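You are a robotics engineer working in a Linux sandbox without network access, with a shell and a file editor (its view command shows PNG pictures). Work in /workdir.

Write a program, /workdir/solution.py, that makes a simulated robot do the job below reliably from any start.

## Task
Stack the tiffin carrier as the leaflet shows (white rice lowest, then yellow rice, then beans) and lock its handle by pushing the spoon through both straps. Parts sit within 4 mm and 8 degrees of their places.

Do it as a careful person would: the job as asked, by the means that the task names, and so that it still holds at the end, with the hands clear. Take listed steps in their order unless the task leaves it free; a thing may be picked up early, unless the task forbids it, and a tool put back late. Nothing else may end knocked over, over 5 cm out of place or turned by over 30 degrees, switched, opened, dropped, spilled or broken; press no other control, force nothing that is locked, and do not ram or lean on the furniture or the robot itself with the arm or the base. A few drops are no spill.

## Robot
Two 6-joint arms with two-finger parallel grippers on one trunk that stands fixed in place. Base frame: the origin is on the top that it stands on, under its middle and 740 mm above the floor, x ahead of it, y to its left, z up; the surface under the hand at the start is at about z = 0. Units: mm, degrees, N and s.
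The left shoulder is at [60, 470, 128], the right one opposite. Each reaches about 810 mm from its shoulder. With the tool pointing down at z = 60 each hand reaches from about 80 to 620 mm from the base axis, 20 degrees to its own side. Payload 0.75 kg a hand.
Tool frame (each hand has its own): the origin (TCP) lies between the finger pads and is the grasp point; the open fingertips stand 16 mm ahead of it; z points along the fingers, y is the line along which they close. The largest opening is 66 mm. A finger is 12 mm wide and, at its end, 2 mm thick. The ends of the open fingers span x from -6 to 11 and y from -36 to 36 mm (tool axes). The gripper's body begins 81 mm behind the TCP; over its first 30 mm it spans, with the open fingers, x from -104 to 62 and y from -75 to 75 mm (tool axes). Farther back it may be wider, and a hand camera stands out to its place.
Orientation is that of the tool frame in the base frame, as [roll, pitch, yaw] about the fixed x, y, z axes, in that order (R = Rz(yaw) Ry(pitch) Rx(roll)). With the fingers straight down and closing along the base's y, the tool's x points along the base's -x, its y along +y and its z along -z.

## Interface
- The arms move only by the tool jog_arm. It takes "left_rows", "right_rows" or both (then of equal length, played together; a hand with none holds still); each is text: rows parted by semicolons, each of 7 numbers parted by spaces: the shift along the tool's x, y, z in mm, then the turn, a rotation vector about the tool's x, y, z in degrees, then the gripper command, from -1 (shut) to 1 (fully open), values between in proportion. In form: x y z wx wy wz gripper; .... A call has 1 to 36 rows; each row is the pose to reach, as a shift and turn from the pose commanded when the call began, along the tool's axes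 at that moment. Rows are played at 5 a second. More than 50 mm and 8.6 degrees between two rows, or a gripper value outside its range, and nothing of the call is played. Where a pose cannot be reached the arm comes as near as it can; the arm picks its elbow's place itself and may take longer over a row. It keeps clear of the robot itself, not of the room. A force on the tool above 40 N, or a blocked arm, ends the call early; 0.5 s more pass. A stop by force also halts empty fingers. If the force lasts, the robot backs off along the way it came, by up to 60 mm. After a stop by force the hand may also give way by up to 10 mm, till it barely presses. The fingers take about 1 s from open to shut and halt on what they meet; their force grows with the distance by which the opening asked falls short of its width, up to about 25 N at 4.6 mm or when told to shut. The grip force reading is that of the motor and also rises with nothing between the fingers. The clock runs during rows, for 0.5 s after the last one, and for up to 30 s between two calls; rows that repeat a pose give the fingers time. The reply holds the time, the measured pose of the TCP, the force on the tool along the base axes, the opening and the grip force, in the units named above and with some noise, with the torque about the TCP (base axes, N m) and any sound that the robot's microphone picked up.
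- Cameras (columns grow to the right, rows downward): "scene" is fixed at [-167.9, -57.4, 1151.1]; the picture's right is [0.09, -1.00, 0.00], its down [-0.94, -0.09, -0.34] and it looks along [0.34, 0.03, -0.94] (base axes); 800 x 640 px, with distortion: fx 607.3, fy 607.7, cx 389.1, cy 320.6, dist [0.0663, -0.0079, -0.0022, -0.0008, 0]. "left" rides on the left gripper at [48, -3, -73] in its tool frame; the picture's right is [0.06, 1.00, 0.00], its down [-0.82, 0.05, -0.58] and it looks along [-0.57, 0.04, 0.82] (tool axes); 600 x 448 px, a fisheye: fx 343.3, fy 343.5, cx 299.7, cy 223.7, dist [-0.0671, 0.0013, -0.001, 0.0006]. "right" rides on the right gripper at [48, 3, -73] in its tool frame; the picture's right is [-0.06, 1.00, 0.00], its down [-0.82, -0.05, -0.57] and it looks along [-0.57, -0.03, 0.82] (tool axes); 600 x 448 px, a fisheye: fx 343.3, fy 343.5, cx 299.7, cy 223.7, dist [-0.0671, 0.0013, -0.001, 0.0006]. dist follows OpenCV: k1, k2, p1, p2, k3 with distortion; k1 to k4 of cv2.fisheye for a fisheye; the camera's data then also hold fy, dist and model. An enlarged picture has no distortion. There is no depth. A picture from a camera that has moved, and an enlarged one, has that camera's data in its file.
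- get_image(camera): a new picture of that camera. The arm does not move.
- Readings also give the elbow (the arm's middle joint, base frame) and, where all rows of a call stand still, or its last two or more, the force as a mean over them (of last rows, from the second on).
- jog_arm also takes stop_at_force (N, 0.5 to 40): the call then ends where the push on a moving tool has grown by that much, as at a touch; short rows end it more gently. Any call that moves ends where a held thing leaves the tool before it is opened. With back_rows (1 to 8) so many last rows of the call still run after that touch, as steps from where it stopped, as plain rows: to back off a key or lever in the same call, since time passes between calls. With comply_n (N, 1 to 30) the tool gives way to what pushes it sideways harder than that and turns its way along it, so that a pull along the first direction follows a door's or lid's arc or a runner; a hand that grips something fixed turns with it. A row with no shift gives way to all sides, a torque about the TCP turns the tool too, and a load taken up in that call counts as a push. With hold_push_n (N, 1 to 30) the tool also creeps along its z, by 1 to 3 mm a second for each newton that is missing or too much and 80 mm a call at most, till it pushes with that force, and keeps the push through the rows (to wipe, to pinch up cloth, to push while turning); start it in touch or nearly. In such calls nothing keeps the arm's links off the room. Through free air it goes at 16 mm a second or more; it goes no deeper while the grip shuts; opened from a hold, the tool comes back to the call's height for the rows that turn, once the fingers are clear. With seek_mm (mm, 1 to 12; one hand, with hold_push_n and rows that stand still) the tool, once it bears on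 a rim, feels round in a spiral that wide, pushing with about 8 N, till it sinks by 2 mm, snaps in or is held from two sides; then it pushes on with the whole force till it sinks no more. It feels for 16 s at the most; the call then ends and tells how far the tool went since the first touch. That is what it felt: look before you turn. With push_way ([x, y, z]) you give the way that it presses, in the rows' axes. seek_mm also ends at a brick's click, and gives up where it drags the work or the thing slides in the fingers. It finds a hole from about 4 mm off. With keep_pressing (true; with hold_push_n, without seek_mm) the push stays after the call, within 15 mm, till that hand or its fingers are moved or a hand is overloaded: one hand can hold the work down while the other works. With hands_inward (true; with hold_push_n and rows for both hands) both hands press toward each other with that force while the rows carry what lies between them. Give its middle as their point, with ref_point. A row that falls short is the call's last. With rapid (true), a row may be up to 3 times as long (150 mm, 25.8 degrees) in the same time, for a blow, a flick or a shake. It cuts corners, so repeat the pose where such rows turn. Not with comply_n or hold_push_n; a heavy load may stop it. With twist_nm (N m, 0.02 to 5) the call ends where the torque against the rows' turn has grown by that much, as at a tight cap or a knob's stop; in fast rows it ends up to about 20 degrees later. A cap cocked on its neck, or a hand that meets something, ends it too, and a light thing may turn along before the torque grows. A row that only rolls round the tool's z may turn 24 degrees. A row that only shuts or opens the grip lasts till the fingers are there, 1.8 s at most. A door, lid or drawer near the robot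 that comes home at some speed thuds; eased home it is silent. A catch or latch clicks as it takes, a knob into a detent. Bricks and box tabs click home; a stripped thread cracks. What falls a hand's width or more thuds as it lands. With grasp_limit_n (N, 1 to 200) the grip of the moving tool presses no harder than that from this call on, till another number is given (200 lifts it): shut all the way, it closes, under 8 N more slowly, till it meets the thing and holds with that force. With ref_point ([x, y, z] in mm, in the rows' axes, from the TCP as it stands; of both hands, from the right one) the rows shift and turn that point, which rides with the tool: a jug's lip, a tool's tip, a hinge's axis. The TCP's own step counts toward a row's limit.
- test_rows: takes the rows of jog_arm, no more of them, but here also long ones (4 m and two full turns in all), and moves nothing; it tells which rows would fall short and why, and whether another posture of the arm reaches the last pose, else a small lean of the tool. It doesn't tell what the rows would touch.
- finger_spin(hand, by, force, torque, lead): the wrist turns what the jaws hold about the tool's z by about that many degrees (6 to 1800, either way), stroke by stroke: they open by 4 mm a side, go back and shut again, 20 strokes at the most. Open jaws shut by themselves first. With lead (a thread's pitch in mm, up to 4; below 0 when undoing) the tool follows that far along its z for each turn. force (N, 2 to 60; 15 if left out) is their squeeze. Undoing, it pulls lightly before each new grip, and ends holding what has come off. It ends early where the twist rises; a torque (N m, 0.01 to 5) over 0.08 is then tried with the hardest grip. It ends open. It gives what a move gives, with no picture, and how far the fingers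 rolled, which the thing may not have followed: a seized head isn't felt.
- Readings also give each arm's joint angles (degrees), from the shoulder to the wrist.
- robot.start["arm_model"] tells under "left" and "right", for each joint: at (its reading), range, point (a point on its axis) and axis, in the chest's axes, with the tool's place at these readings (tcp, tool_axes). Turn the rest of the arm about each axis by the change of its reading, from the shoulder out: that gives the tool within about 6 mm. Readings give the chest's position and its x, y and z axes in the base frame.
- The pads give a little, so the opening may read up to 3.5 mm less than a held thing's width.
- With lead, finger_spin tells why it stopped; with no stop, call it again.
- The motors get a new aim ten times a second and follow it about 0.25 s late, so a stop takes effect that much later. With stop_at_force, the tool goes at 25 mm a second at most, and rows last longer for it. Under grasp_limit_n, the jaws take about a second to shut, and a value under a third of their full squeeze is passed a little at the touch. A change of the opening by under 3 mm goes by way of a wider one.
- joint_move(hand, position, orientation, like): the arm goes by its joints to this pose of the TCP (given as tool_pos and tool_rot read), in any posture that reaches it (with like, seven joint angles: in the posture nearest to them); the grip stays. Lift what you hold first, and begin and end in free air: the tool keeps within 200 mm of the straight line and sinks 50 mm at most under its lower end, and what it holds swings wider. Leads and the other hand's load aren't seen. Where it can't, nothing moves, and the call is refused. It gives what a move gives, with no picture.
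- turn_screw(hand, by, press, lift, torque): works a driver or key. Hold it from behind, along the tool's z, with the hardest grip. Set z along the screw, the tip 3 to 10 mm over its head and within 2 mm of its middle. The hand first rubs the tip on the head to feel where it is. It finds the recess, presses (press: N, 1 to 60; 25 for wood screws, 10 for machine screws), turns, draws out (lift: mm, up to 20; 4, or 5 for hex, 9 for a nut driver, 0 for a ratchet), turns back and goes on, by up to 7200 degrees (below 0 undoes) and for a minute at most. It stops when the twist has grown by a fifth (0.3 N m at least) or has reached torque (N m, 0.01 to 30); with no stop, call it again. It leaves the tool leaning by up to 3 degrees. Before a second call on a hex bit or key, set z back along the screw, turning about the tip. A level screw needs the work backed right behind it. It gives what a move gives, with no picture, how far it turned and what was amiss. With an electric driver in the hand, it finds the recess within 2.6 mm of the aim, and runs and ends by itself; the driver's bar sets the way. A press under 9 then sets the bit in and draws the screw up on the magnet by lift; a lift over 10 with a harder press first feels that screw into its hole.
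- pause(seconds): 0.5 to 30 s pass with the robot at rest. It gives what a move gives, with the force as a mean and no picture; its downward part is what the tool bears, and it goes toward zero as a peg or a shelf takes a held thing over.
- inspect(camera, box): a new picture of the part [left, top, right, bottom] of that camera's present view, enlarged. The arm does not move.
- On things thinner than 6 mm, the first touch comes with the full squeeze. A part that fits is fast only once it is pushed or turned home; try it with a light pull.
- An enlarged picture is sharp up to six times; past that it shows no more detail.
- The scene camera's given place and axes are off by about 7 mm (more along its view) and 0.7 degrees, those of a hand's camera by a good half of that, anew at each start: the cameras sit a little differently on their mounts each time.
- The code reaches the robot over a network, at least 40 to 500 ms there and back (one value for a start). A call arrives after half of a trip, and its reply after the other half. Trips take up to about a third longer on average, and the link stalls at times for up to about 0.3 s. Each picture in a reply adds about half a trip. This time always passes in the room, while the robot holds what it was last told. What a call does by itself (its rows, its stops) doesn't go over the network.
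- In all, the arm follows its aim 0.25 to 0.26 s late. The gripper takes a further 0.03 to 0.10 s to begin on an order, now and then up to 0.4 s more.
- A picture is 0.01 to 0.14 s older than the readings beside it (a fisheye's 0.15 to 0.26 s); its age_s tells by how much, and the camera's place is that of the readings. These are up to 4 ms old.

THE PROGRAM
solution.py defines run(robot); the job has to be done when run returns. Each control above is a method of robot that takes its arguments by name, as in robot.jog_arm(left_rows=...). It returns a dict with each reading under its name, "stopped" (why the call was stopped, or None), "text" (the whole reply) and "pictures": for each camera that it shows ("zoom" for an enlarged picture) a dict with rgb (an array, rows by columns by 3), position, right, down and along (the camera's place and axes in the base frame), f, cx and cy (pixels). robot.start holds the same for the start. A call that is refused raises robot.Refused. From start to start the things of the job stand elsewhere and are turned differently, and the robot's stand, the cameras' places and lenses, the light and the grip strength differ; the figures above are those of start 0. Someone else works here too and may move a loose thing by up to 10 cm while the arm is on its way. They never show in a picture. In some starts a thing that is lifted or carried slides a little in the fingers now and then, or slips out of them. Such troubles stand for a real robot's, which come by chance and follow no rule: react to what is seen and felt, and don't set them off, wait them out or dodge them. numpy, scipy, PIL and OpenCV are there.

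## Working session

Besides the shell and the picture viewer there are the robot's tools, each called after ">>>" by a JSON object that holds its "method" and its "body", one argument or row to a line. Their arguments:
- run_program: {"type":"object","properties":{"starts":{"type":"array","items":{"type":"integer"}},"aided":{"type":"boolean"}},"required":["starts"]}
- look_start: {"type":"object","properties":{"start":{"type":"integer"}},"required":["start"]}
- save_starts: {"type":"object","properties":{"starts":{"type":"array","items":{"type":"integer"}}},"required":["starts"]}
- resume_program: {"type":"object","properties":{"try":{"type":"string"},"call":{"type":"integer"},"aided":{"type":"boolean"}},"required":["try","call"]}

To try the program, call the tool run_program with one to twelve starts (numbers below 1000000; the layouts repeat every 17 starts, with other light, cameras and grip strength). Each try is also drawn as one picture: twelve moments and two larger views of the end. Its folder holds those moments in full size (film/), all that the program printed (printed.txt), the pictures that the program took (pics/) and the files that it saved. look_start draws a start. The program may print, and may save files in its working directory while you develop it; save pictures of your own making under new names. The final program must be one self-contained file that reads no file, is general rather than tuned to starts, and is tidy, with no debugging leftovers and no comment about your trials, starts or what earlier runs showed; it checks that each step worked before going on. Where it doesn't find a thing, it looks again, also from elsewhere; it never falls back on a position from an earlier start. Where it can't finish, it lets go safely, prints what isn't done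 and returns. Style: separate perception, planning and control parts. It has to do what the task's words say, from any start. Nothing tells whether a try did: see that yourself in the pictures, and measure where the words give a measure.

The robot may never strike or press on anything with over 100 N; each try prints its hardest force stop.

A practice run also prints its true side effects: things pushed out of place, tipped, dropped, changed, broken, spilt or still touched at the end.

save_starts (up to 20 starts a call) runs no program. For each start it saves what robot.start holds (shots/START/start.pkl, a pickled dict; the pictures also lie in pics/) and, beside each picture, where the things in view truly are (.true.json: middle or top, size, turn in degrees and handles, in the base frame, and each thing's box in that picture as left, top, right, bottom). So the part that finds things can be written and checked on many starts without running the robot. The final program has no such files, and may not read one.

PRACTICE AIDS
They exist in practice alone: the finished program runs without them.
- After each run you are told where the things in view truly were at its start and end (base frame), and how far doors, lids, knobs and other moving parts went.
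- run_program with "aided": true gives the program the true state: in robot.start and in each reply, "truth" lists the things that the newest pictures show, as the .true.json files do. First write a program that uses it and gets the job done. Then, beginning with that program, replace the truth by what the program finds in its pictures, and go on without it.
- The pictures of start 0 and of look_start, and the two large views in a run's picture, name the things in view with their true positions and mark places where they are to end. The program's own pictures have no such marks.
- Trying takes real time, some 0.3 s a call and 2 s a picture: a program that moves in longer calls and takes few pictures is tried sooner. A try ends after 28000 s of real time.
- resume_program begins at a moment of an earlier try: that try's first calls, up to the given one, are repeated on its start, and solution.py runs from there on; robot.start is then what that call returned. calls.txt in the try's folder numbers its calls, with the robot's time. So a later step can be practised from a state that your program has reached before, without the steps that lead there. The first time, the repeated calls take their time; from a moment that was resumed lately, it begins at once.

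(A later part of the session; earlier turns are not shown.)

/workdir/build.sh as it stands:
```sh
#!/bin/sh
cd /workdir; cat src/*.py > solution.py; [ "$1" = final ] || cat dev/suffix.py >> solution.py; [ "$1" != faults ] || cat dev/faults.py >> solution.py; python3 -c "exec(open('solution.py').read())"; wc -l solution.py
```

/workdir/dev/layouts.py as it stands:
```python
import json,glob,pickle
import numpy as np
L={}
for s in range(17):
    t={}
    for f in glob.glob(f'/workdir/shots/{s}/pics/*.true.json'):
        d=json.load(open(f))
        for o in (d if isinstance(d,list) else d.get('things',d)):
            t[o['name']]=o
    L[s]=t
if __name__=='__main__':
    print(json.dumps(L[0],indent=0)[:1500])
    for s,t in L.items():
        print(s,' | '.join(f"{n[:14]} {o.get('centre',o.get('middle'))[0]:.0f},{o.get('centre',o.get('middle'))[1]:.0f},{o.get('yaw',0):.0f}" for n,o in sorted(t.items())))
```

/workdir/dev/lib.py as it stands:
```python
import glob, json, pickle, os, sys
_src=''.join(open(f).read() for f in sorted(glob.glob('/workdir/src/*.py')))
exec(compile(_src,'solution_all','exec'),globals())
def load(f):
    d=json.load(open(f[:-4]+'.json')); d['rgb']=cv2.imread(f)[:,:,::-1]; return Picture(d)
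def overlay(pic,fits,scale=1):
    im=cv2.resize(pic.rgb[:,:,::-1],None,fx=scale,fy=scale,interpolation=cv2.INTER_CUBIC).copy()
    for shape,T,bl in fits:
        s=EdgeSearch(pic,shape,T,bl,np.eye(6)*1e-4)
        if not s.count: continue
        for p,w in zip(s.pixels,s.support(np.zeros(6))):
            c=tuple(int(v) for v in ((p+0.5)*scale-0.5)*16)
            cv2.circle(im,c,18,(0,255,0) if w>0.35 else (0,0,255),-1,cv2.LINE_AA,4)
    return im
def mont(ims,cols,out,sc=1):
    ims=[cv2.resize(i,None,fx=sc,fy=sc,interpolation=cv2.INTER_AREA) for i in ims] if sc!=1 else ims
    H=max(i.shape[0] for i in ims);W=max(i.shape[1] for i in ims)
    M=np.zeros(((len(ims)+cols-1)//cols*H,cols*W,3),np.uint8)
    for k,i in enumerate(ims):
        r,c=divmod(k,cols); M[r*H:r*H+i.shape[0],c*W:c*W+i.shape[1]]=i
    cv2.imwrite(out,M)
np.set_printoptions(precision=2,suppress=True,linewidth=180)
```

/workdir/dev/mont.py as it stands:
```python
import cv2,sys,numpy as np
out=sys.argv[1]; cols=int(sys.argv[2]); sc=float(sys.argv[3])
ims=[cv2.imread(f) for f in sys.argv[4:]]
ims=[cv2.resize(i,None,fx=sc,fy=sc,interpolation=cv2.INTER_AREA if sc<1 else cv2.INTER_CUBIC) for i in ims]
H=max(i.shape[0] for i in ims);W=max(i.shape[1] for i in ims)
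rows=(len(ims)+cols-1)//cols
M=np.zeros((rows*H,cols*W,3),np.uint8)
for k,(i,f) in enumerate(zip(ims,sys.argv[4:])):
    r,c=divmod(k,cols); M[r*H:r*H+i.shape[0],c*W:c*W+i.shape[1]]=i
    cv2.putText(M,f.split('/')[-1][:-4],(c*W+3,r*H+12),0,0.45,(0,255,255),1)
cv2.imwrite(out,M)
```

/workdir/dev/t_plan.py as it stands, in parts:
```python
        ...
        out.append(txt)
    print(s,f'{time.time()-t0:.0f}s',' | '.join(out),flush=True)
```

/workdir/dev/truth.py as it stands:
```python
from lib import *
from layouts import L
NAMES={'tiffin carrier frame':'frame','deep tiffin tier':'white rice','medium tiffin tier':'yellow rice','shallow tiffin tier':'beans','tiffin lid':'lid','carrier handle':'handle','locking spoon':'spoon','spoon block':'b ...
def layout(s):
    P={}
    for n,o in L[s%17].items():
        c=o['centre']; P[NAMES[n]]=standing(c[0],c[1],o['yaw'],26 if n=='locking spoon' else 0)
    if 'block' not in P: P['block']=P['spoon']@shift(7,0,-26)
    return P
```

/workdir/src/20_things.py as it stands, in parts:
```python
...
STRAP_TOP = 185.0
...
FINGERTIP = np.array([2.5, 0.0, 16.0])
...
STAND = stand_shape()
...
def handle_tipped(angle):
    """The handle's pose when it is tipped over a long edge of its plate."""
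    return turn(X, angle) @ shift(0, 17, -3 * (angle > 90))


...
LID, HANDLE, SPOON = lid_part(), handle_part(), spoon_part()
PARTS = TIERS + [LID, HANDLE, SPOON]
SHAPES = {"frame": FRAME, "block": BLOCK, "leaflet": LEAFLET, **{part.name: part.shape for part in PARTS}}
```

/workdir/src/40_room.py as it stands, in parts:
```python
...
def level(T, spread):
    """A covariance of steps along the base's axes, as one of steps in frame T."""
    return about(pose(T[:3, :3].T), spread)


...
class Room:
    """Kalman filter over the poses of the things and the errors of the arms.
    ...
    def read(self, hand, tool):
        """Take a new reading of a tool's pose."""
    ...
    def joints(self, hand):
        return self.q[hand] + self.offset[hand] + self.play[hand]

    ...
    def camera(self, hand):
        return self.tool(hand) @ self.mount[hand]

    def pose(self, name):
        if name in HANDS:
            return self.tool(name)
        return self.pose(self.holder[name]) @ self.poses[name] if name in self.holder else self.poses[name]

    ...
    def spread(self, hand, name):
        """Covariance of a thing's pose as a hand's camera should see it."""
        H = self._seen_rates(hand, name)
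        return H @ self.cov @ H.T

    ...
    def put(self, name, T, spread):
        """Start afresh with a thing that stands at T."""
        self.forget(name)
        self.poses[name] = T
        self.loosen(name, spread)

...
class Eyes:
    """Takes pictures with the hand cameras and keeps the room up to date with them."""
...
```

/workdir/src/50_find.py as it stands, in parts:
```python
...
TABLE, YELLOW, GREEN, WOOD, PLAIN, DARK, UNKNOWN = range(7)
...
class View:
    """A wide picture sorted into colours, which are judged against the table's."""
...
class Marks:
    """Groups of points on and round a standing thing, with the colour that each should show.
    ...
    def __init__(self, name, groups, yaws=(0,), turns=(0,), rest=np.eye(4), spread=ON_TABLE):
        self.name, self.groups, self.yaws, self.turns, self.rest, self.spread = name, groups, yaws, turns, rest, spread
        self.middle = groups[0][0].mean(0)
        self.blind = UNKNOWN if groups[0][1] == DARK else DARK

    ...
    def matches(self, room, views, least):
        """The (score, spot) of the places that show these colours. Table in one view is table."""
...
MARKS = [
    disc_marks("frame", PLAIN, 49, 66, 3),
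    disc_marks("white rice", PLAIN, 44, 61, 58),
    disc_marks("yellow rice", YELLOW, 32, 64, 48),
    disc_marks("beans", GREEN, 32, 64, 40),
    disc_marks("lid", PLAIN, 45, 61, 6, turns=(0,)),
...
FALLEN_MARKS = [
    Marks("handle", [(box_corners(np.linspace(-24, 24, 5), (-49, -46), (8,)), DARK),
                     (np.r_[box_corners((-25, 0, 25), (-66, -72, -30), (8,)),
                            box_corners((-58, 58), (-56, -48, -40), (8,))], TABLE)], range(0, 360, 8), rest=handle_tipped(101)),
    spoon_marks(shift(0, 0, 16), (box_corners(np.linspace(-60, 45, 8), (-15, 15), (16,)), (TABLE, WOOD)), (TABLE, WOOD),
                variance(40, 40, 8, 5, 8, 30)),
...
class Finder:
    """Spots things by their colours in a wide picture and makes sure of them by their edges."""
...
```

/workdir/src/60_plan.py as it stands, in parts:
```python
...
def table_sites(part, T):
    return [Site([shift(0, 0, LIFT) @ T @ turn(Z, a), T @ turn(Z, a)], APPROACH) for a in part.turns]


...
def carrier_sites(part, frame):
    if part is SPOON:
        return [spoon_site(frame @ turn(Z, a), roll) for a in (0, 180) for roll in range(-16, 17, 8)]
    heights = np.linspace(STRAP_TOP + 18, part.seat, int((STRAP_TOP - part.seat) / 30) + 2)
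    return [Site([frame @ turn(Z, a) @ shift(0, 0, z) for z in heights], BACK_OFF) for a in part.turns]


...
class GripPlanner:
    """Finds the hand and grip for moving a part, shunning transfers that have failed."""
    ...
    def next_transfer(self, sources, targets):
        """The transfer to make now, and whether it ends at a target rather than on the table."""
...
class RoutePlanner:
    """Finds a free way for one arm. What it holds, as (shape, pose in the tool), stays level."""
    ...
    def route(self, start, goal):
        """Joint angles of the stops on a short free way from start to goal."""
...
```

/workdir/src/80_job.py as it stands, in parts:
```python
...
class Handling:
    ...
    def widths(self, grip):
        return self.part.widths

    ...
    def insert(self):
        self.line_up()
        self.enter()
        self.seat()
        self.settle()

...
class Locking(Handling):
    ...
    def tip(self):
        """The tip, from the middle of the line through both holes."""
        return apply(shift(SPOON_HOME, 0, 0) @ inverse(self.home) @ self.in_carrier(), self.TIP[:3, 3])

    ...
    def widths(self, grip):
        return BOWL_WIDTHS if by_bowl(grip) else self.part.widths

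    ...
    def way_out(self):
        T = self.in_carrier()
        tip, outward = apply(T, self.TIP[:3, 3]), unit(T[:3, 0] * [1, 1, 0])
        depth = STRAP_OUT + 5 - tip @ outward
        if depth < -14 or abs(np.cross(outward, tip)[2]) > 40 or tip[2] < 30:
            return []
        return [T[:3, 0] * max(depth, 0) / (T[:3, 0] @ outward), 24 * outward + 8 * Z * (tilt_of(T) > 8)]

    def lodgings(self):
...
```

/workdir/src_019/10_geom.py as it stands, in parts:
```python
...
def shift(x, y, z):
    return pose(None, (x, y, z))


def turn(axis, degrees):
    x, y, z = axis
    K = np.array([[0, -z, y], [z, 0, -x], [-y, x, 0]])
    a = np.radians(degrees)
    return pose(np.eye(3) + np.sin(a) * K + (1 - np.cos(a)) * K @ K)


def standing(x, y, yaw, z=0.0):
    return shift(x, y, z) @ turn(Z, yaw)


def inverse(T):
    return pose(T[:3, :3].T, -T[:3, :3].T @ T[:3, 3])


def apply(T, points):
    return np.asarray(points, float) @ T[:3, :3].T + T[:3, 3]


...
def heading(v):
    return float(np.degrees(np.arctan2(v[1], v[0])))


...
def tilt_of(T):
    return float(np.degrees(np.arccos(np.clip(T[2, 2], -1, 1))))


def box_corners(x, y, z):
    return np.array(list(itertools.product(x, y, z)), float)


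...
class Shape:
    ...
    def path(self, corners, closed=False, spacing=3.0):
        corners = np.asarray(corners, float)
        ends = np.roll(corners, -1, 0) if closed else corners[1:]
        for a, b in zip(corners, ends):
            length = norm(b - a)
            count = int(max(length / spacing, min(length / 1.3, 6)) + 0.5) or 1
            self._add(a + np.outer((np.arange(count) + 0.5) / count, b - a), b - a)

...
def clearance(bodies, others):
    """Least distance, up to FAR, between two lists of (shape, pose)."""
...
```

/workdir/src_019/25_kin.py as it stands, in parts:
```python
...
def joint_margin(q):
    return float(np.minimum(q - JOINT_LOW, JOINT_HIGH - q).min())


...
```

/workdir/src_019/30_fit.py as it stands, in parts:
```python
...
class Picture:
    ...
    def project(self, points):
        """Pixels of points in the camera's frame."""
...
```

```bash
cd /workdir && python3 - <<'E'
import sys; sys.path.insert(0,'/tmp'); from ed import sub
sub('50_find.py','(-49, -46), (8,)), DARK)','(-52, -47), (8,)), DARK)')
E
cat > dev/t_fallen.py <<'E'
from lib import *
import time
# usage: run_dir name first last : tries FALLEN_MARKS + identify-like fit on the wide pictures
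run,name,a,b=sys.argv[1],sys.argv[2],int(sys.argv[3]),int(sys.argv[4])
start=pickle.load(open('/workdir/shots/0/start.pkl','rb'))
class R: pass
for f in sorted(glob.glob(run+'/pics/*.png')):
    n=int(os.path.basename(f)[:3])
    if not a<=n<=b or 'zoom' in f or 'scene' in f: continue
    hand='left' if 'left' in os.path.basename(f) else 'right'
    room=Room(start); pic=load(f)
    eyes=Eyes.__new__(Eyes); eyes.room=room; eyes.lens={hand:pic}
    def wide(h):
        room.read(h,pic.given_pose@inverse(room.given_mount[h])); return pic
    eyes.wide=wide
    v=View(eyes,hand); out=[]
    for m in MARKS+FALLEN_MARKS:
        if m.name!=name: continue
        for sc,spot in m.matches(room,[v],0.5):
            out.append(f"{'F' if m in FALLEN_MARKS else 'M'} {sc:.2f} {spot[:2,3].round()} {heading(spot[:3,0]):.0f}")
    if out: print(os.path.basename(f),' | '.join(out))
E
cd dev; python3 t_fallen.py ../runs/019_start68 handle 280 320; echo; python3 t_fallen.py ../runs/019_start73 handle 320 350; ls ../runs/019_start77/pics | sed -n '200,240p' | tr '\n' ' '
```

```text
292_left.png M 0.54 [ 20. -25.] 12 | M 0.55 [130. -50.] 24 | M 0.57 [260. -35.] 132 | M 0.52 [275. 390.] 36 | M 0.53 [490. 185.] 90 | M 0.59 [ 575. -210.] 174 | F 0.54 [ 165. -270.] -112 | F 0.54 [245. 405.] -64 | F 0.64 [ 315. -155.] 144 | F 0.52 [370. -75.] -32 | F 0.59 [440.  95.] 152 | F 0.58 [460. 355.] -96 | F 0.68 [470. 190.] -16
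296_right.png M 0.57 [160.  40.] 114 | M 0.55 [300.  -5.] 96 | M 0.61 [515. 420.] 150 | M 0.55 [ 580. -190.] 6 | F 0.77 [180. 240.] 72 | F 0.50 [185. 370.] 104 | F 0.50 [185. 375.] 104 | F 0.50 [185. 380.] 104 | F 0.50 [185. 385.] 104 | F 0.50 [185. 390.] 104 | F 0.50 [185. 395.] 104 | F 0.50 [185. 400.] 104 | F 0.50 [185. 405.] 104 | F 0.50 [185. 410.] 104 | F 0.50 [185. 415.] 104 | F 0.50 [185. 420.] 104 | F 0.50 [185. 425.] 104 | F 0.50 [185. 430.] 104 | F 0.50 [185. 435.] 104 | F 0.50 [185. 440.] 104 | F 0.50 [185. 445.] 104 | F 0.50 [185. 450.] 104 | F 0.50 [185. 455.] 104 | F 0.50 [185. 460.] 104 | F 0.50 [185. 465.] 104 | F 0.50 [185. 470.] 104 | F 0.61 [185. 555.] 104 | F 0.65 [275. 200.] -112 | F 0.72 [490. 375.] 160 | F 0.59 [525. 465.] -24 | F 0.77 [565.  40.] -120 | F 0.64 [765.  40.] 0 | F 0.61 [770. 170.] -160
300_left.png F 0.74 [370. 305.] 176 | F 0.62 [470. 145.] 120 | F 0.51 [480.  45.] -64 | F 0.54 [515. 425.] -24 | F 0.51 [585. 215.] 144 | F 0.50 [675. -25.] -176 | F 0.51 [690. 170.] 176
302_left.png M 0.54 [190. -50.] 90 | F 0.78 [270. 195.] 152 | F 0.64 [300. -15.] 88 | F 0.78 [440. 530.] -24 | F 0.54 [470. -60.] -48 | F 0.62 [490. 325.] 152 | F 0.63 [535. 415.] -24 | F 0.58 [ 595. -175.] 120 | F 0.56 [745. 535.] 8
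304_left.png M 0.55 [270. -45.] 120 | M 0.55 [ 310. -235.] 102 | M 0.62 [ 520. -250.] 84 | F 0.62 [ 70. -70.] 64 | F 0.72 [180. 110.] -152 | F 0.56 [ 205. -225.] -104 | F 0.51 [ 205. -140.] -104 | F 0.55 [ 270. -360.] 72 | F 0.75 [425. 360.] -48 | F 0.50 [555. 365.] -144 | F 0.60 [670. 395.] 16 | F 0.62 [735. 240.] 152
306_left.png M 0.63 [ 35. -30.] 78 | M 0.61 [ 225. -145.] 90 | M 0.57 [235. -30.] 156 | M 0.53 [ 345. -220.] 132 | M 0.55 [ 565. -230.] 0 | F 0.61 [ -95. -355.] 72 | F 0.51 [ -75. -235.] 64 | F 0.51 [ -60. -145.] 64 | F 0.75 [-20. 125.] 104 | F 0.50 [  30. -330.] 8 | F 0.72 [  35. -435.] -136 | F 0.66 [255. 185.] 112 | F 0.80 [350. 220.] -72 | F 0.66 [500. 315.] 152 | F 0.75 [540. 405.] -24 | F 0.60 [625. 140.] 0 | F 0.59 [ 645. -130.] -40 | F 0.56 [740. 150.] 8
309_left.png M 0.53 [ -85. -145.] 90 | M 0.61 [ -65. -270.] 60 | M 0.69 [ 20. -90.] 60 | F 0.57 [  0. -85.] -176 | F 0.51 [ 0. 15.] 0 | F 0.79 [210. 120.] -96 | F 0.50 [270. -95.] -64 | F 0.61 [ 340. -335.] -64 | F 0.60 [395. -40.] -40 | F 0.55 [535. -75.] 152
312_right.png M 0.52 [255. -55.] 96 | M 0.52 [ 525. -550.] 96 | F 0.64 [ 360. -580.] 8 | F 0.78 [ 360. -280.] 0 | F 0.74 [ 365. -675.] 176 | F 0.68 [ 365. -380.] -176 | F 0.63 [515.  40.] 104 | F 0.60 [740. -15.] -152
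314_right.png M 0.50 [30. -5.] 78 | M 0.50 [ 525. -225.] 84 | F 0.62 [250. 215.] 120 | F 0.69 [ 255. -155.] 16 | F 0.52 [255.  50.] 64 | F 0.60 [ 285. -250.] -160 | F 0.51 [355. -25.] 72 | F 0.82 [ 435. -515.] -144 | F 0.62 [530. 215.] 72
317_right.png M 0.52 [265. -55.] 60 | M 0.54 [300. 140.] 120 | M 0.52 [ 530. -190.] 90 | M 0.50 [ 560. -605.] 156 | F 0.61 [  0. 155.] 120 | F 0.74 [ 105. -110.] 48 | F 0.54 [155. 125.] -64 | F 0.63 [ 185. -175.] -120 | F 0.62 [205. 350.] 88 | F 0.66 [ 340. -300.] 48 | F 0.75 [ 415. -360.] -128

331_left.png M 0.65 [ 75. 415.] 0 | M 0.54 [155. 485.] 84 | M 0.54 [240. 125.] 36 | M 0.54 [425. 110.] 12 | M 0.53 [505. -65.] 84 | M 0.52 [625. -25.] 174 | F 0.64 [345. 710.] -72 | F 0.76 [440. 520.] 8 | F 0.59 [450. 420.] -176
335_right.png M 0.60 [ 40. 390.] 168 | M 0.58 [210. 505.] 78 | M 0.51 [410. 110.] 66 | M 0.54 [415. 190.] 114 | M 0.52 [555. -30.] 174 | F 0.57 [-10. 595.] 152 | F 0.52 [ 75. 710.] -56 | F 0.65 [ 85. 430.] 40 | F 0.52 [145. 350.] -144 | F 0.55 [265. 415.] 24 | F 0.53 [300. 320.] -160 | F 0.75 [580. 310.] -16
339_left.png M 0.51 [215. 100.] 84 | M 0.55 [630. -65.] 90 | F 0.71 [330. 295.] 168 | F 0.79 [355. 685.] 0 | F 0.67 [360. 585.] -176 | F 0.60 [430.  85.] 120 | F 0.52 [510. 210.] -144 | F 0.51 [605. 120.] -64
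341_left.png M 0.72 [ 310. -165.] 90 | M 0.52 [605. -30.] 174 | F 0.54 [225. -55.] -96 | F 0.80 [240. 185.] 152 | F 0.62 [280. 275.] -24 | F 0.63 [375. 455.] 152 | F 0.79 [420. 540.] -24 | F 0.53 [ 440. -140.] -80 | F 0.57 [ 480. -225.] -56 | F 0.66 [660. 715.] 56
344_left.png M 0.51 [ 0. 55.] 18 | M 0.59 [245. -60.] 102 | M 0.60 [275. 120.] 6 | M 0.58 [305.  25.] 168 | M 0.60 [ 355. -145.] 114 | M 0.53 [550. -45.] 174 | M 0.53 [630. -50.] 174 | F 0.61 [  0. -75.] 64 | F 0.53 [  45. -375.] 176 | F 0.70 [105. 135.] 120 | F 0.54 [ 140. -225.] -104 | F 0.54 [ 160. -140.] 120 | F 0.52 [165. -30.] -176 | F 0.61 [180. 195.] -56 | F 0.56 [335. 330.] 120 | F 0.61 [415. 380.] -56 | F 0.55 [695. 430.] 32
346_left.png M 0.57 [30. -5.] 84 | M 0.54 [260. 110.] 36 | M 0.54 [305. -60.] 108 | M 0.54 [410.  10.] 144 | M 0.60 [ 430. -140.] 120 | F 0.52 [ -60. -435.] -152 | F 0.76 [-45. 155.] 104 | F 0.64 [ 50. 175.] -80 | F 0.72 [  60. -410.] 152 | F 0.54 [  60. -305.] -8 | F 0.67 [245. 210.] 112 | F 0.81 [340. 245.] -72 | F 0.61 [640. 165.] 0
349_left.png M 0.63 [ -5. -35.] 12 | F 0.79 [225. 140.] -104 | F 0.54 [265. -30.] -88 | F 0.51 [ 310. -175.] -64 | F 0.51 [ 335. -265.] -64
235_zoom.png 238_zoom.json 238_zoom.png 239_zoom.json 239_zoom.png 245_zoom.json 245_zoom.png 247_zoom.json 247_zoom.png 249_zoom.json 249_zoom.png 252_zoom.json 252_zoom.png 255_zoom.json 255_zoom.png 256_zoom.json 256_zoom.png 259_zoom.json 259_zoom.png 260_zoom.json 260_zoom.png 261_zoom.json 261_zoom.png 263_zoom.json 263_zoom.png 265_zoom.json 265_zoom.png 266_zoom.json 266_zoom.png 268_zoom.json 268_zoom.png 270_zoom.json 270_zoom.png 272_zoom.json 272_zoom.png 274_zoom.json 274_zoom.png 275_zoom.json 275_zoom.png 278_zoom.json 278_zoom.png 
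```

```bash
cd /workdir && cat runs/019_start68/printed.txt | tail -22 | cut -c1-250; python3 dev/mont.py /tmp/m.png 2 1 runs/019_start68/pics/302_left.png runs/019_start68/pics/296_right.png runs/019_start73/pics/331_left.png runs/019_start73/pics/341_left.png; grep -n "FAULT" runs/019_start{68,73,77}/log.txt
```

```text
Trouble with the white rice: the right arm was stopped: stopped in row 5 (right hand): the held thing left the tool; the commanded pose is now the measured one
FAULT ('fall', 'handle', 100) [322.8  56.5 251.3]
Trouble with the handle: injected
Trouble with the handle: not found: handle
Trouble with the handle: not found: handle
Trouble with the handle: not found: handle
Trouble with the handle: not found: handle
Trouble with the handle: not found: handle
runs/019_start68/log.txt:551:[240   433] == FAULT ('fall', 'handle', 100) [322.8  56.5 251.3]
runs/019_start77/log.txt:71:[ 57    99] == FAULT ('drop', 'white rice', 210)
runs/019_start77/log.txt:658:[307   578] == FAULT ('fall', 'spoon', 100) [ 289.5 -262.5  169.5]
```

View /tmp/m.png

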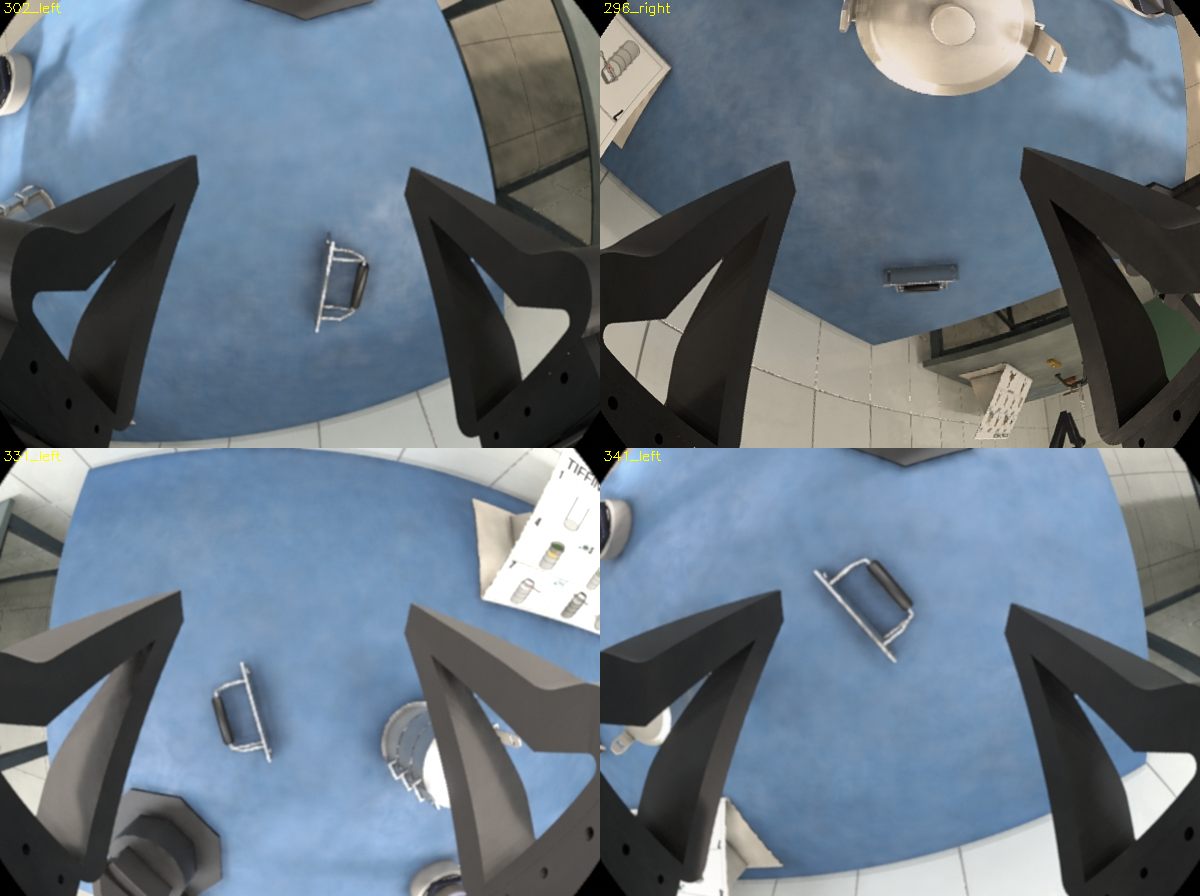

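```bash
cd /workdir/dev && cat > t_cls.py <<'E'
from lib import *
start=pickle.load(open('/workdir/shots/0/start.pkl','rb'))
def view_of(f):
    hand='left' if 'left' in os.path.basename(f) else 'right'
    room=Room(start); pic=load(f)
    eyes=Eyes.__new__(Eyes); eyes.room=room; eyes.lens={hand:pic}
    def wide(h):
        room.read(h,pic.given_pose@inverse(room.given_mount[h])); return pic
    eyes.wide=wide
    return room,View(eyes,hand),pic
PAL=np.array([[200,100,0],[0,255,255],[0,200,0],[0,100,200],[255,255,255],[0,0,0],[128,128,128]],np.uint8)
if __name__=='__main__':
    mont([PAL[view_of(f)[1].colours] for f in sys.argv[1:]],2,'/tmp/m.png')
E
python3 t_cls.py ../runs/019_start68/pics/302_left.png ../runs/019_start68/pics/296_right.png ../runs/019_start73/pics/331_left.png ../runs/019_start73/pics/341_left.png
```

```text
(no output)
```

View /tmp/m.png

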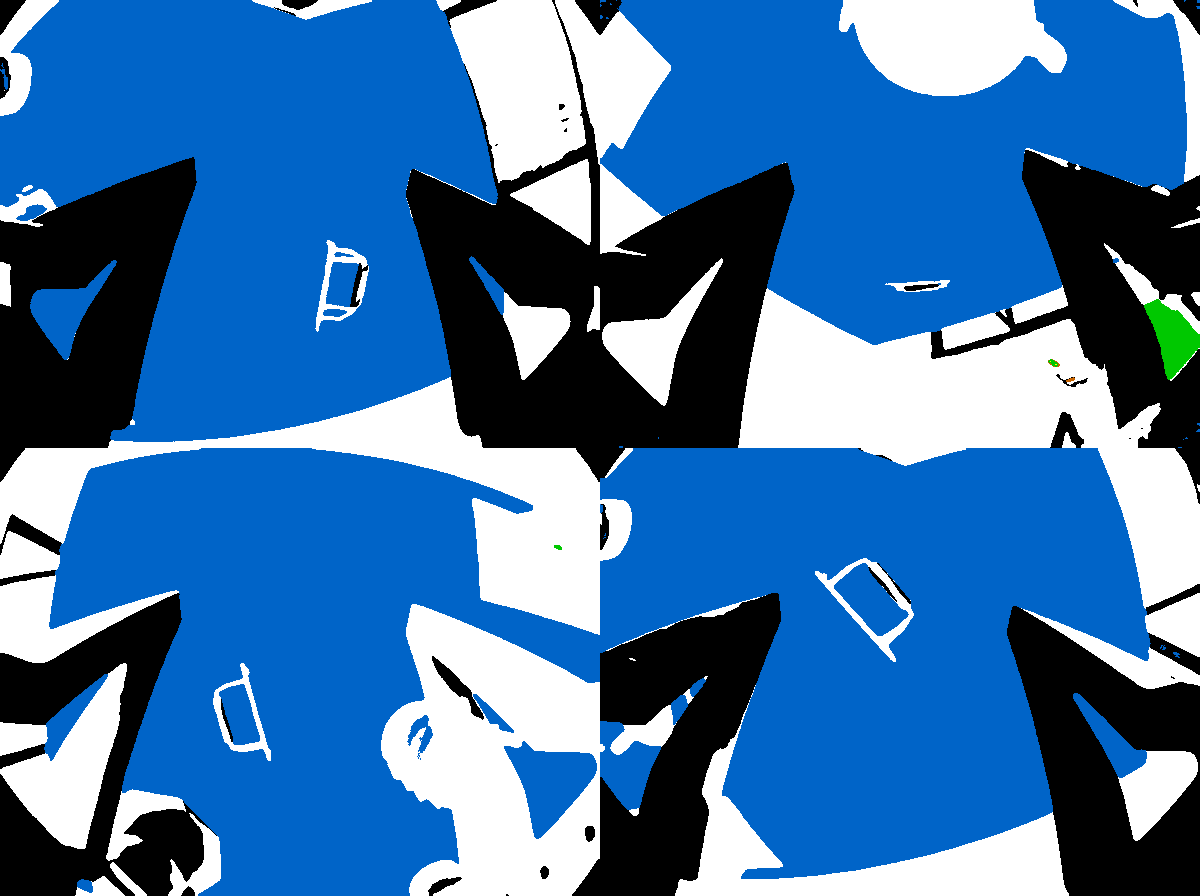

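```bash
cd /workdir && python3 - <<'E'
import sys; sys.path.insert(0,'/tmp'); from ed import sub
sub('50_find.py','''    Marks("handle", [(box_corners(np.linspace(-24, 24, 5), (-52, -47), (8,)), DARK),
                     (np.r_[box_corners((-25, 0, 25), (-66, -72, -30), (8,)),
                            box_corners((-58, 58), (-56, -48, -40), (8,))], TABLE)], range(0, 360, 8), rest=handle_tipped(101)),
''','''    Marks("handle", [(box_corners(np.linspace(-28, 28, 7), (0,), (8,)), (PLAIN, DARK)),
                     *((box_corners((-24, -8, 8, 24), (y,), (8,)), TABLE) for y in (-16, 16)),
                     *((box_corners((x,), (-10, 0, 10), (8,)), TABLE) for x in (-58, 58))],
          range(0, 180, 6), (0, 180), shift(0, 49.7, 0) @ handle_tipped(101)),
''')
sub('50_find.py','self.blind = UNKNOWN if groups[0][1] == DARK else DARK','self.blind = UNKNOWN if np.isin(DARK, groups[0][1]) else DARK')
E
cd dev; sed -i 's/m.matches(room,\[v\],0.5)/m.matches(room,[v],0.6)/' t_fallen.py; python3 t_fallen.py ../runs/019_start68 handle 240 330; echo; python3 t_fallen.py ../runs/019_start73 handle 300 360
```

```text
296_right.png M 0.61 [515. 420.] 150
300_left.png F 0.95 [500. 380.] 150
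302_left.png F 0.94 [510. 375.] 156
304_left.png M 0.62 [ 520. -250.] 84
306_left.png M 0.63 [ 35. -30.] 78 | M 0.61 [ 225. -145.] 90 | F 0.62 [180. -70.] 90 | F 0.91 [520. 360.] 162
309_left.png M 0.61 [ -65. -270.] 60 | M 0.69 [ 20. -90.] 60 | F 0.79 [180. -90.] 102
312_right.png F 0.84 [ 210. -115.] 162
321_right.png F 0.71 [180. -55.] 108 | F 0.67 [240. 215.] 54
324_right.png M 0.61 [25. 25.] 78
327_left.png F 0.93 [490. 390.] 156
329_left.png F 0.95 [510. 380.] 150

306_left.png M 0.67 [ 65. 415.] 0 | M 0.94 [320. 335.] 24
331_left.png M 0.65 [ 75. 415.] 0 | F 0.93 [295. 385.] 18
335_right.png F 0.89 [290. 375.] 18
339_left.png F 0.77 [285. 145.] 132 | F 0.92 [285. 375.] 12
341_left.png M 0.72 [ 310. -165.] 90 | F 0.94 [285. 370.] 18
344_left.png F 0.95 [300. 370.] 18
346_left.png M 0.60 [ 430. -140.] 120 | F 0.81 [230.  80.] 90 | F 0.90 [310. 365.] 18
349_left.png M 0.63 [ -5. -35.] 12 | F 0.86 [320. 355.] 18
358_right.png M 0.61 [305. 110.] 78 | F 0.60 [255.  30.] 168
```

```bash
cd /workdir/dev && cat > t_fallen2.py <<'E'
from t_cls import *
name=sys.argv[1]; ims=[]
for f in sys.argv[2:]:
    room,v,pic=view_of(f); hand=v.hand
    ms=[(sc,m,spot) for m in MARKS+FALLEN_MARKS if m.name==name for sc,spot in m.matches(room,[v],0.6)]
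    if not ms: print(f,'none'); continue
    sc,m,spot=max(ms,key=lambda t:t[0]); res=[]
    for a in m.turns:
        T=spot@turn(Z,a)@m.rest
        trial=copy.deepcopy(room); trial.put(name,T,level(m.rest,m.spread))
        fit=trial.fit(hand,name,pic,np.linalg.inv(np.linalg.inv(trial.spread(hand,name))+level(m.rest,Finder.SPOTTED)))
        res.append((fit.quality,fit)); W=room.camera(hand)@fit.T
        print(os.path.basename(f),'F' if m in FALLEN_MARKS else 'M',f'{sc:.2f}',a,f'q{fit.quality:.2f} n{fit.count} need{0.3*len(SHAPES[name].points):.0f} tilt{tilt_of(W):.1f}',W[:3,3])
    fit=max(res,key=lambda t:t[0])[1]
    c=pic.project(apply(fit.T,(SHAPES[name].low+SHAPES[name].high)/2)).astype(int)*4
    im=np.pad(overlay(pic,[(SHAPES[name],fit.T,[])],4),((300,300),(300,300),(0,0)))
    ims.append(im[c[1]:c[1]+600,c[0]:c[0]+600])
mont(ims,3,'/tmp/m.png',0.7)
E
python3 t_fallen2.py handle ../runs/019_start68/pics/{300,302,306}_left.png ../runs/019_start73/pics/{331_left,335_right,341_left}.png
```

```text
300_left.png F 0.95 0 q0.49 n430 need100 tilt96.6 [470.53 339.1   17.73]
300_left.png F 0.95 180 q0.12 n426 need100 tilt100.9 [523.42 424.77  12.86]
302_left.png F 0.94 0 q0.39 n425 need100 tilt98.0 [480.17 332.57  22.5 ]
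302_left.png F 0.94 180 q0.14 n428 need100 tilt101.3 [532.4  417.96  23.48]
306_left.png F 0.91 0 q0.34 n382 need100 tilt99.3 [501.44 305.7   11.09]
306_left.png F 0.91 180 q0.13 n429 need100 tilt101.0 [534.03 411.41  12.84]
331_left.png F 0.93 0 q0.12 n356 need100 tilt100.9 [277.01 430.9   18.81]
331_left.png F 0.93 180 q0.48 n347 need100 tilt93.1 [314.68 342.61  -1.86]
335_right.png F 0.89 0 q0.16 n438 need100 tilt97.4 [282.23 413.65 -25.86]
335_right.png F 0.89 180 q0.32 n370 need100 tilt104.5 [313.01 328.24   2.74]
341_left.png F 0.94 0 q0.13 n346 need100 tilt100.9 [270.97 419.18  18.65]
341_left.png F 0.94 180 q0.60 n344 need100 tilt102.0 [303.52 326.73  41.8 ]
```

View /tmp/m.png

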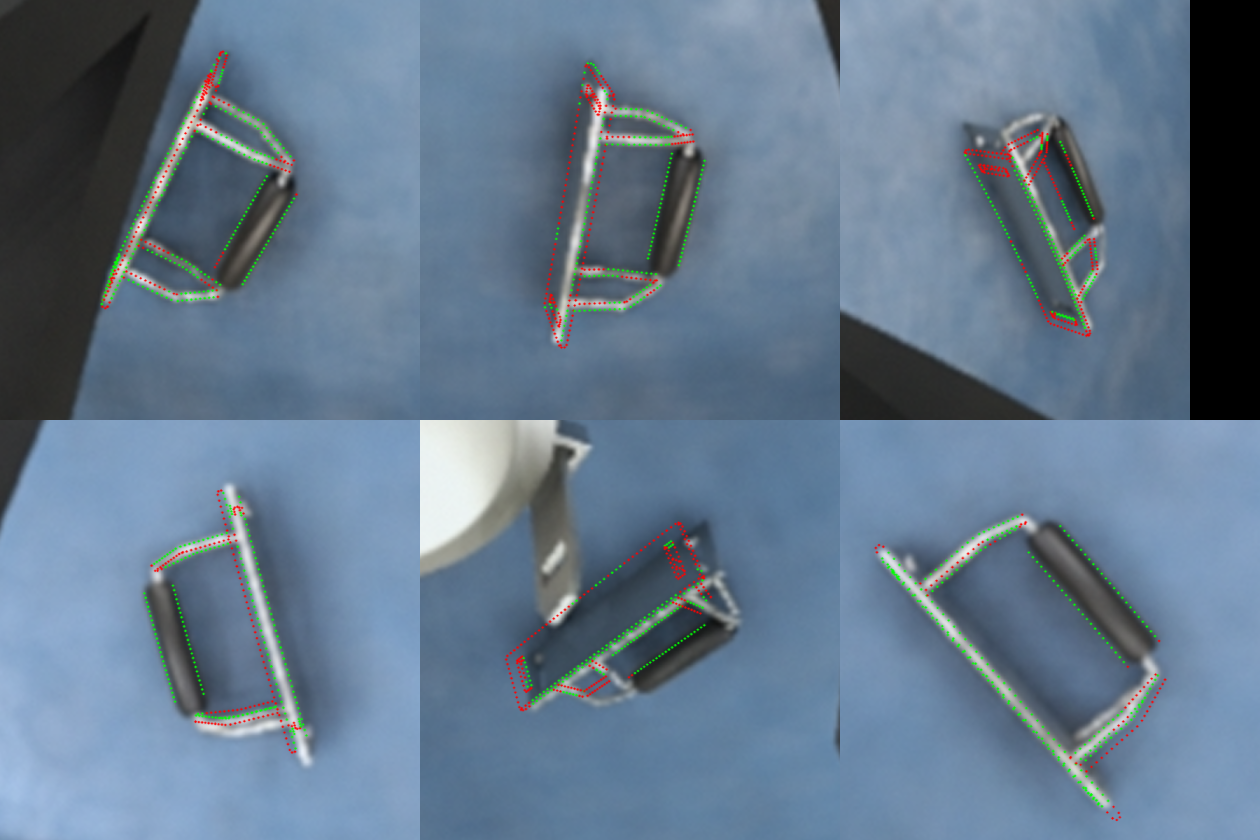

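```bash
cd /workdir/dev && python3 t_fallen.py ../runs/019_start77 spoon 305 400; cat > t_plan2.py <<'E'
from truth import *
import time
def desc(t,part):
    a=joints(t.hand,t.source.pose@t.grip); b=joints(t.hand,t.target.way[0]@t.grip)
    return f"{t.hand[0]} c{t.cost:.1f} tilt{180-tilt_of(t.grip):.0f} m{joint_margin(a):.0f}/{joint_margin(b):.0f} tooltilt {180-tilt_of(t.source.pose@t.grip):.0f}->{180-tilt_of(t.target.pose@t.grip):.0f} tips{apply(t.grip,FINGERTIP).round()}"
rng=np.random.default_rng(int(sys.argv[2]))
part={'handle':HANDLE,'spoon':SPOON}[sys.argv[1]]
for s in map(int,sys.argv[3:]):
    P=layout(s); t0=time.time()
    for p in PARTS[:PARTS.index(part)]: P[p.name]=P['frame']@shift(0,0,p.seat)
    ob=[(SHAPES[n],T) for n,T in P.items() if n!=part.name]+[(STAND,np.eye(4))]
    while True:
        T=standing(*(P[part.name][:2,3]+rng.normal(size=2)*50),rng.uniform(0,360))@(handle_tipped(101) if part is HANDLE else SPOON.rest)
        if clearance([(part.shape,T)],ob)>10: break
    txt=f'{s} {T[:2,3].round()} {heading(T[:3,0]):.0f}: '
    src,tg=table_sites(part,T),carrier_sites(part,P['frame'])
    try:
        for _ in range(3):
            t,last=GripPlanner(part,ob).next_transfer(src,tg); txt+=desc(t,part)+f' last {last} {t.target.pose[:3,3].round()} tilt {tilt_of(t.target.pose):.0f}| '
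            rp=RoutePlanner(t.hand,part.widths[0],ob,(part.shape,inverse(t.grip)))
            txt+=f"r{len(rp.route(joints(t.hand,t.source.way[0]@t.grip),joints(t.hand,t.target.way[0]@t.grip)))} "
            if last: break
            T=t.target.pose; T=standing(*T[:2,3],heading(T[:3,0]))@part.rest; src=table_sites(part,T)
    except Trouble as e: txt+=' TROUBLE '+str(e)
    print(txt,f'{time.time()-t0:.0f}s',flush=True)
E
(python3 t_plan2.py handle 1 0 1 2 3 4 5 > /tmp/p1.txt 2>&1 & python3 t_plan2.py handle 2 6 7 8 9 10 11 > /tmp/p2.txt 2>&1; wait); cat /tmp/p1.txt /tmp/p2.txt
```

```text
358_right.png F 0.86 [ 305. -250.] -156
364_left.png F 0.61 [ 125. -320.] -172 | F 0.88 [ 320. -245.] -168
372_left.png F 0.84 [ 310. -270.] -168
378_right.png F 0.72 [ 310. -275.] -156
380_right.png F 0.86 [ 320. -260.] -156
382_right.png F 0.82 [ 315. -255.] -156 | F 0.61 [410. -75.] 56
385_right.png F 0.62 [ 305. -255.] -164
387_right.png M 0.63 [ 300. -250.] -160 | F 0.84 [ 310. -245.] -160
396_left.png F 0.80 [ 310. -245.] -168 | F 0.61 [ 420. -125.] -64
398_left.png F 0.85 [ 320. -285.] -168
0 [463. 296.] 52: l c2.7 tilt89 m20/21 tooltilt 19->89 tips[-1. -5. 50.] last True [229. -57. 165.] tilt 0| r3  1s
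1 [451. 352.] 152: l c2.2 tilt81 m38/40 tooltilt 20->56 tips[ 0.  5. 50.] last False [272. 150.   7.] tilt 25| r2 l c0.7 tilt18 m39/25 tooltilt 18->18 tips[ 4. -2. 37.] last True [419.  81. 165.] tilt 0| r2  9s
2 [215. 341.] -162: l c1.1 tilt89 m15/23 tooltilt 19->89 tips[-1.  5. 50.] last True [393. 138. 165.] tilt 0| r3  3s
3 [610.  74.] -166: l c3.7 tilt81 m18/15 tooltilt 25->81 tips[-1. -5. 50.] last True [406. -13. 165.] tilt 0|  TROUBLE the left arm finds no free way 7s
4 [447. 151.] 109: l c5.0 tilt81 m22/28 tooltilt 25->81 tips[-1. -5. 50.] last True [359.  40. 165.] tilt 0| r2  8s
5 [395. 250.] 145: l c1.9 tilt81 m42/29 tooltilt 20->56 tips[ 0.  5. 50.] last False [121. 149.   7.] tilt 25| r4 l c0.4 tilt11 m30/28 tooltilt 11->11 tips[ 2.  2. 37.] last True [252.  69. 165.] tilt 0| r2  13s
6 [278. 143.] -67: l c1.0 tilt81 m45/26 tooltilt 20->81 tips[ 0. -5. 50.] last True [407. 138. 165.] tilt 0| r2  1s
7 [350. 288.] -98: l c2.0 tilt89 m15/21 tooltilt 19->89 tips[-1.  5. 50.] last True [377.  42. 165.] tilt 0| r2  1s
8 [237. 342.] 99: l c3.6 tilt81 m36/26 tooltilt 25->81 tips[ 1.  5. 50.] last True [276. 141. 165.] tilt 0| r2  1s
9 [234. 160.] 54: l c3.9 tilt89 m40/10 tooltilt 12->89 tips[ 0. -5. 50.] last True [ 425. -102.  165.] tilt 0| r2  1s
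10 [324. 240.] 152: l c1.7 tilt81 m41/26 tooltilt 20->56 tips[ 0.  5. 50.] last False [122. 250.   7.] tilt 25| r2 l c0.0 tilt0 m28/20 tooltilt 0->0 tips[ 0.  0. 36.] last True [211.  66. 165.] tilt 0| r2  8s
11 [459. 374.] -114: l c1.4 tilt81 m13/21 tooltilt 25->81 tips[-1. -5. 50.] last True [335. 186. 165.] tilt 0| r3  4s
```

```bash
cd /workdir/dev && python3 t_fallen2.py spoon ../runs/019_start77/pics/{358_right,364_left,372_left,380_right,382_right,398_left}.png; (python3 t_plan2.py spoon 1 0 1 2 3 4  > /tmp/p1.txt 2>&1 & python3 t_plan2.py spoon 2 6 7 8 9 10  > /tmp/p2.txt 2>&1; wait); cat /tmp/p1.txt /tmp/p2.txt
```

```text
358_right.png F 0.86 0 q0.83 n266 need80 tilt7.8 [ 307.67 -249.39   23.27]
364_left.png F 0.88 0 q0.63 n208 need80 tilt2.0 [ 319.59 -245.56   14.69]
372_left.png F 0.84 0 q0.60 n208 need80 tilt3.8 [ 308.48 -269.02   15.6 ]
380_right.png F 0.86 0 q0.87 n207 need80 tilt2.3 [ 318.22 -262.68   18.92]
382_right.png F 0.82 0 q0.87 n251 need80 tilt2.3 [ 314.89 -256.04   24.84]
398_left.png F 0.85 0 q0.63 n178 need80 tilt4.2 [ 315.51 -285.41   16.51]
0 [ 187. -197.] -136: r c10.6 tilt4 m30/35 tooltilt 2->4 tips[41.  0. -7.] last True [238. -66. 172.] tilt 0| r3  21s
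1 [  46. -279.] 137: r c9.7 tilt28 m8/36 tooltilt 30->30 tips[45.  0. -8.] last False [270. -50.   5.] tilt 2| r2 l c7.0 tilt4 m25/38 tooltilt 2->4 tips[41.  0. -7.] last True [406.  81. 172.] tilt 0| r2  19s
2 [ -59. -227.] 132: r c10.8 tilt28 m0/29 tooltilt 30->30 tips[45.  0. -8.] last False [220.  50.   5.] tilt 2| r5 l c7.0 tilt4 m40/42 tooltilt 2->4 tips[41.  0. -7.] last True [390. 151. 172.] tilt 0| r2  25s
3 [ 201. -237.] 48: r c8.9 tilt4 m38/38 tooltilt 2->4 tips[41.  0. -7.] last True [393. -16. 172.] tilt 0| r1  10s
4 [ 206. -306.] 106: r c10.0 tilt8 m24/30 tooltilt 6->6 tips[40.  0. -7.] last False [220.   0.   5.] tilt 2| r2 l c7.0 tilt4 m37/40 tooltilt 2->4 tips[41.  0. -7.] last True [346.  43. 172.] tilt 0| r2  24s
6 [ 189. -326.] 18: r c18.5 tilt12 m39/25 tooltilt 10->10 tips[78.  0. -7.] last False [220. -50.   5.] tilt 2| r2 l c7.0 tilt4 m30/42 tooltilt 2->4 tips[41.  0. -7.] last True [394. 140. 172.] tilt 0| r2  18s
7 [ 260. -226.] -157: r c8.0 tilt8 m27/42 tooltilt 6->8 tips[40.  0. -7.] last True [377.  29. 172.] tilt 0| r1  12s
8 [119. -58.] 67: l c9.4 tilt24 m27/32 tooltilt 22->24 tips[39.  0. -6.] last True [273. 154. 172.] tilt 0| r4  21s
9 [ 247. -187.] 31: r c9.2 tilt4 m4/30 tooltilt 2->4 tips[41.  0. -7.] last True [413. -98. 172.] tilt 0| r2  15s
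10 [ 253. -237.] -129: r c9.7 tilt8 m25/44 tooltilt 6->8 tips[40.  0. -7.] last True [215.  54. 172.] tilt 0| r1  13s
```

View /tmp/m.png

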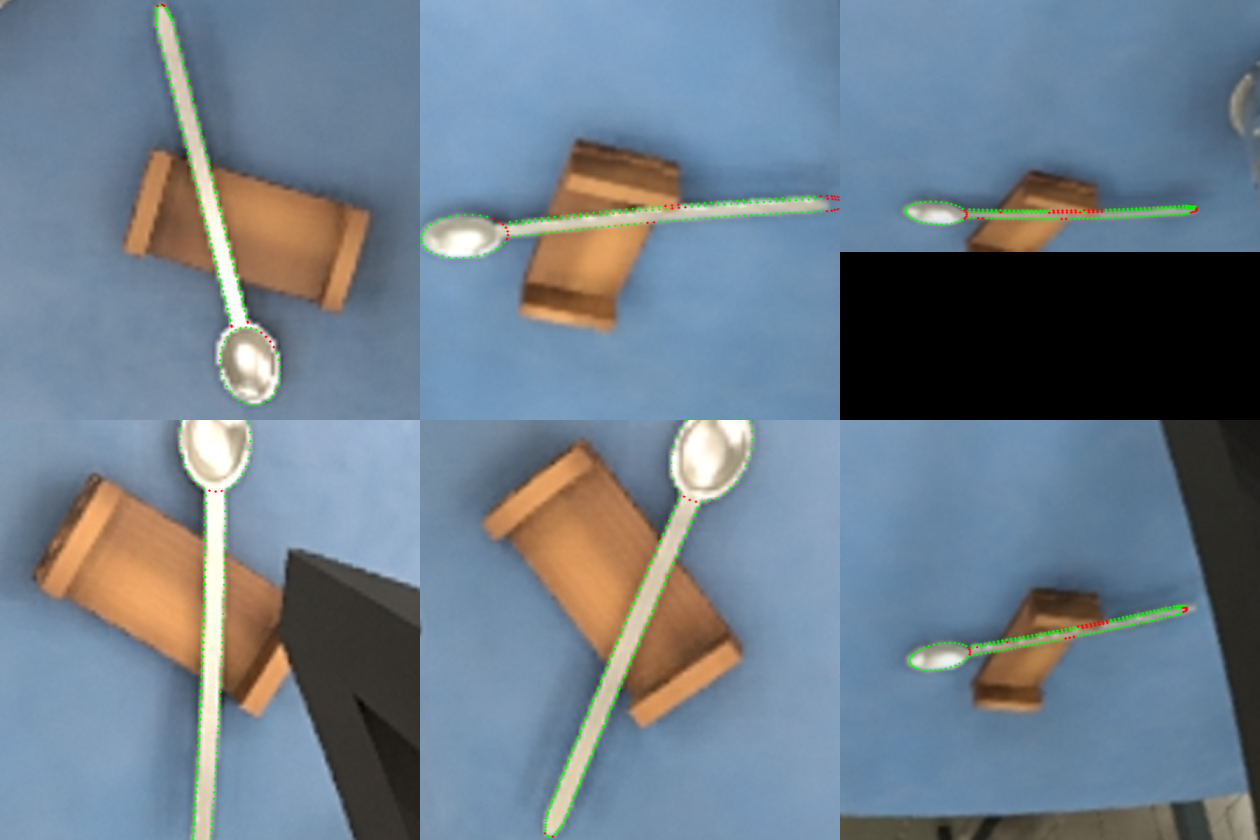

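```bash
cd /workdir && python3 - <<'E'
import sys; sys.path.insert(0,'/tmp'); from ed import sub
sub('80_job.py','''        if depth < -14 or abs(np.cross(outward, tip)[2]) > 40 or tip[2] < 30:
            return []
        return [T[:3, 0] * max(depth, 0) / (T[:3, 0] @ outward), 24 * outward + 8 * Z * (tilt_of(T) > 8)]
''','''        back = T[:3, 0] * max(depth, 0) / (T[:3, 0] @ outward)
        inside = -14 < depth < 170 and abs(np.cross(outward, tip)[2]) < 40 and 35 < (tip + back)[2] < STRAP_TOP + 5
        return [back, 24 * outward + 8 * Z * (tilt_of(T) > 8)] if inside else []
''')
E
./build.sh faults; rm -rf src_020; cp -r src src_020
```

```text
2362 solution.py
```

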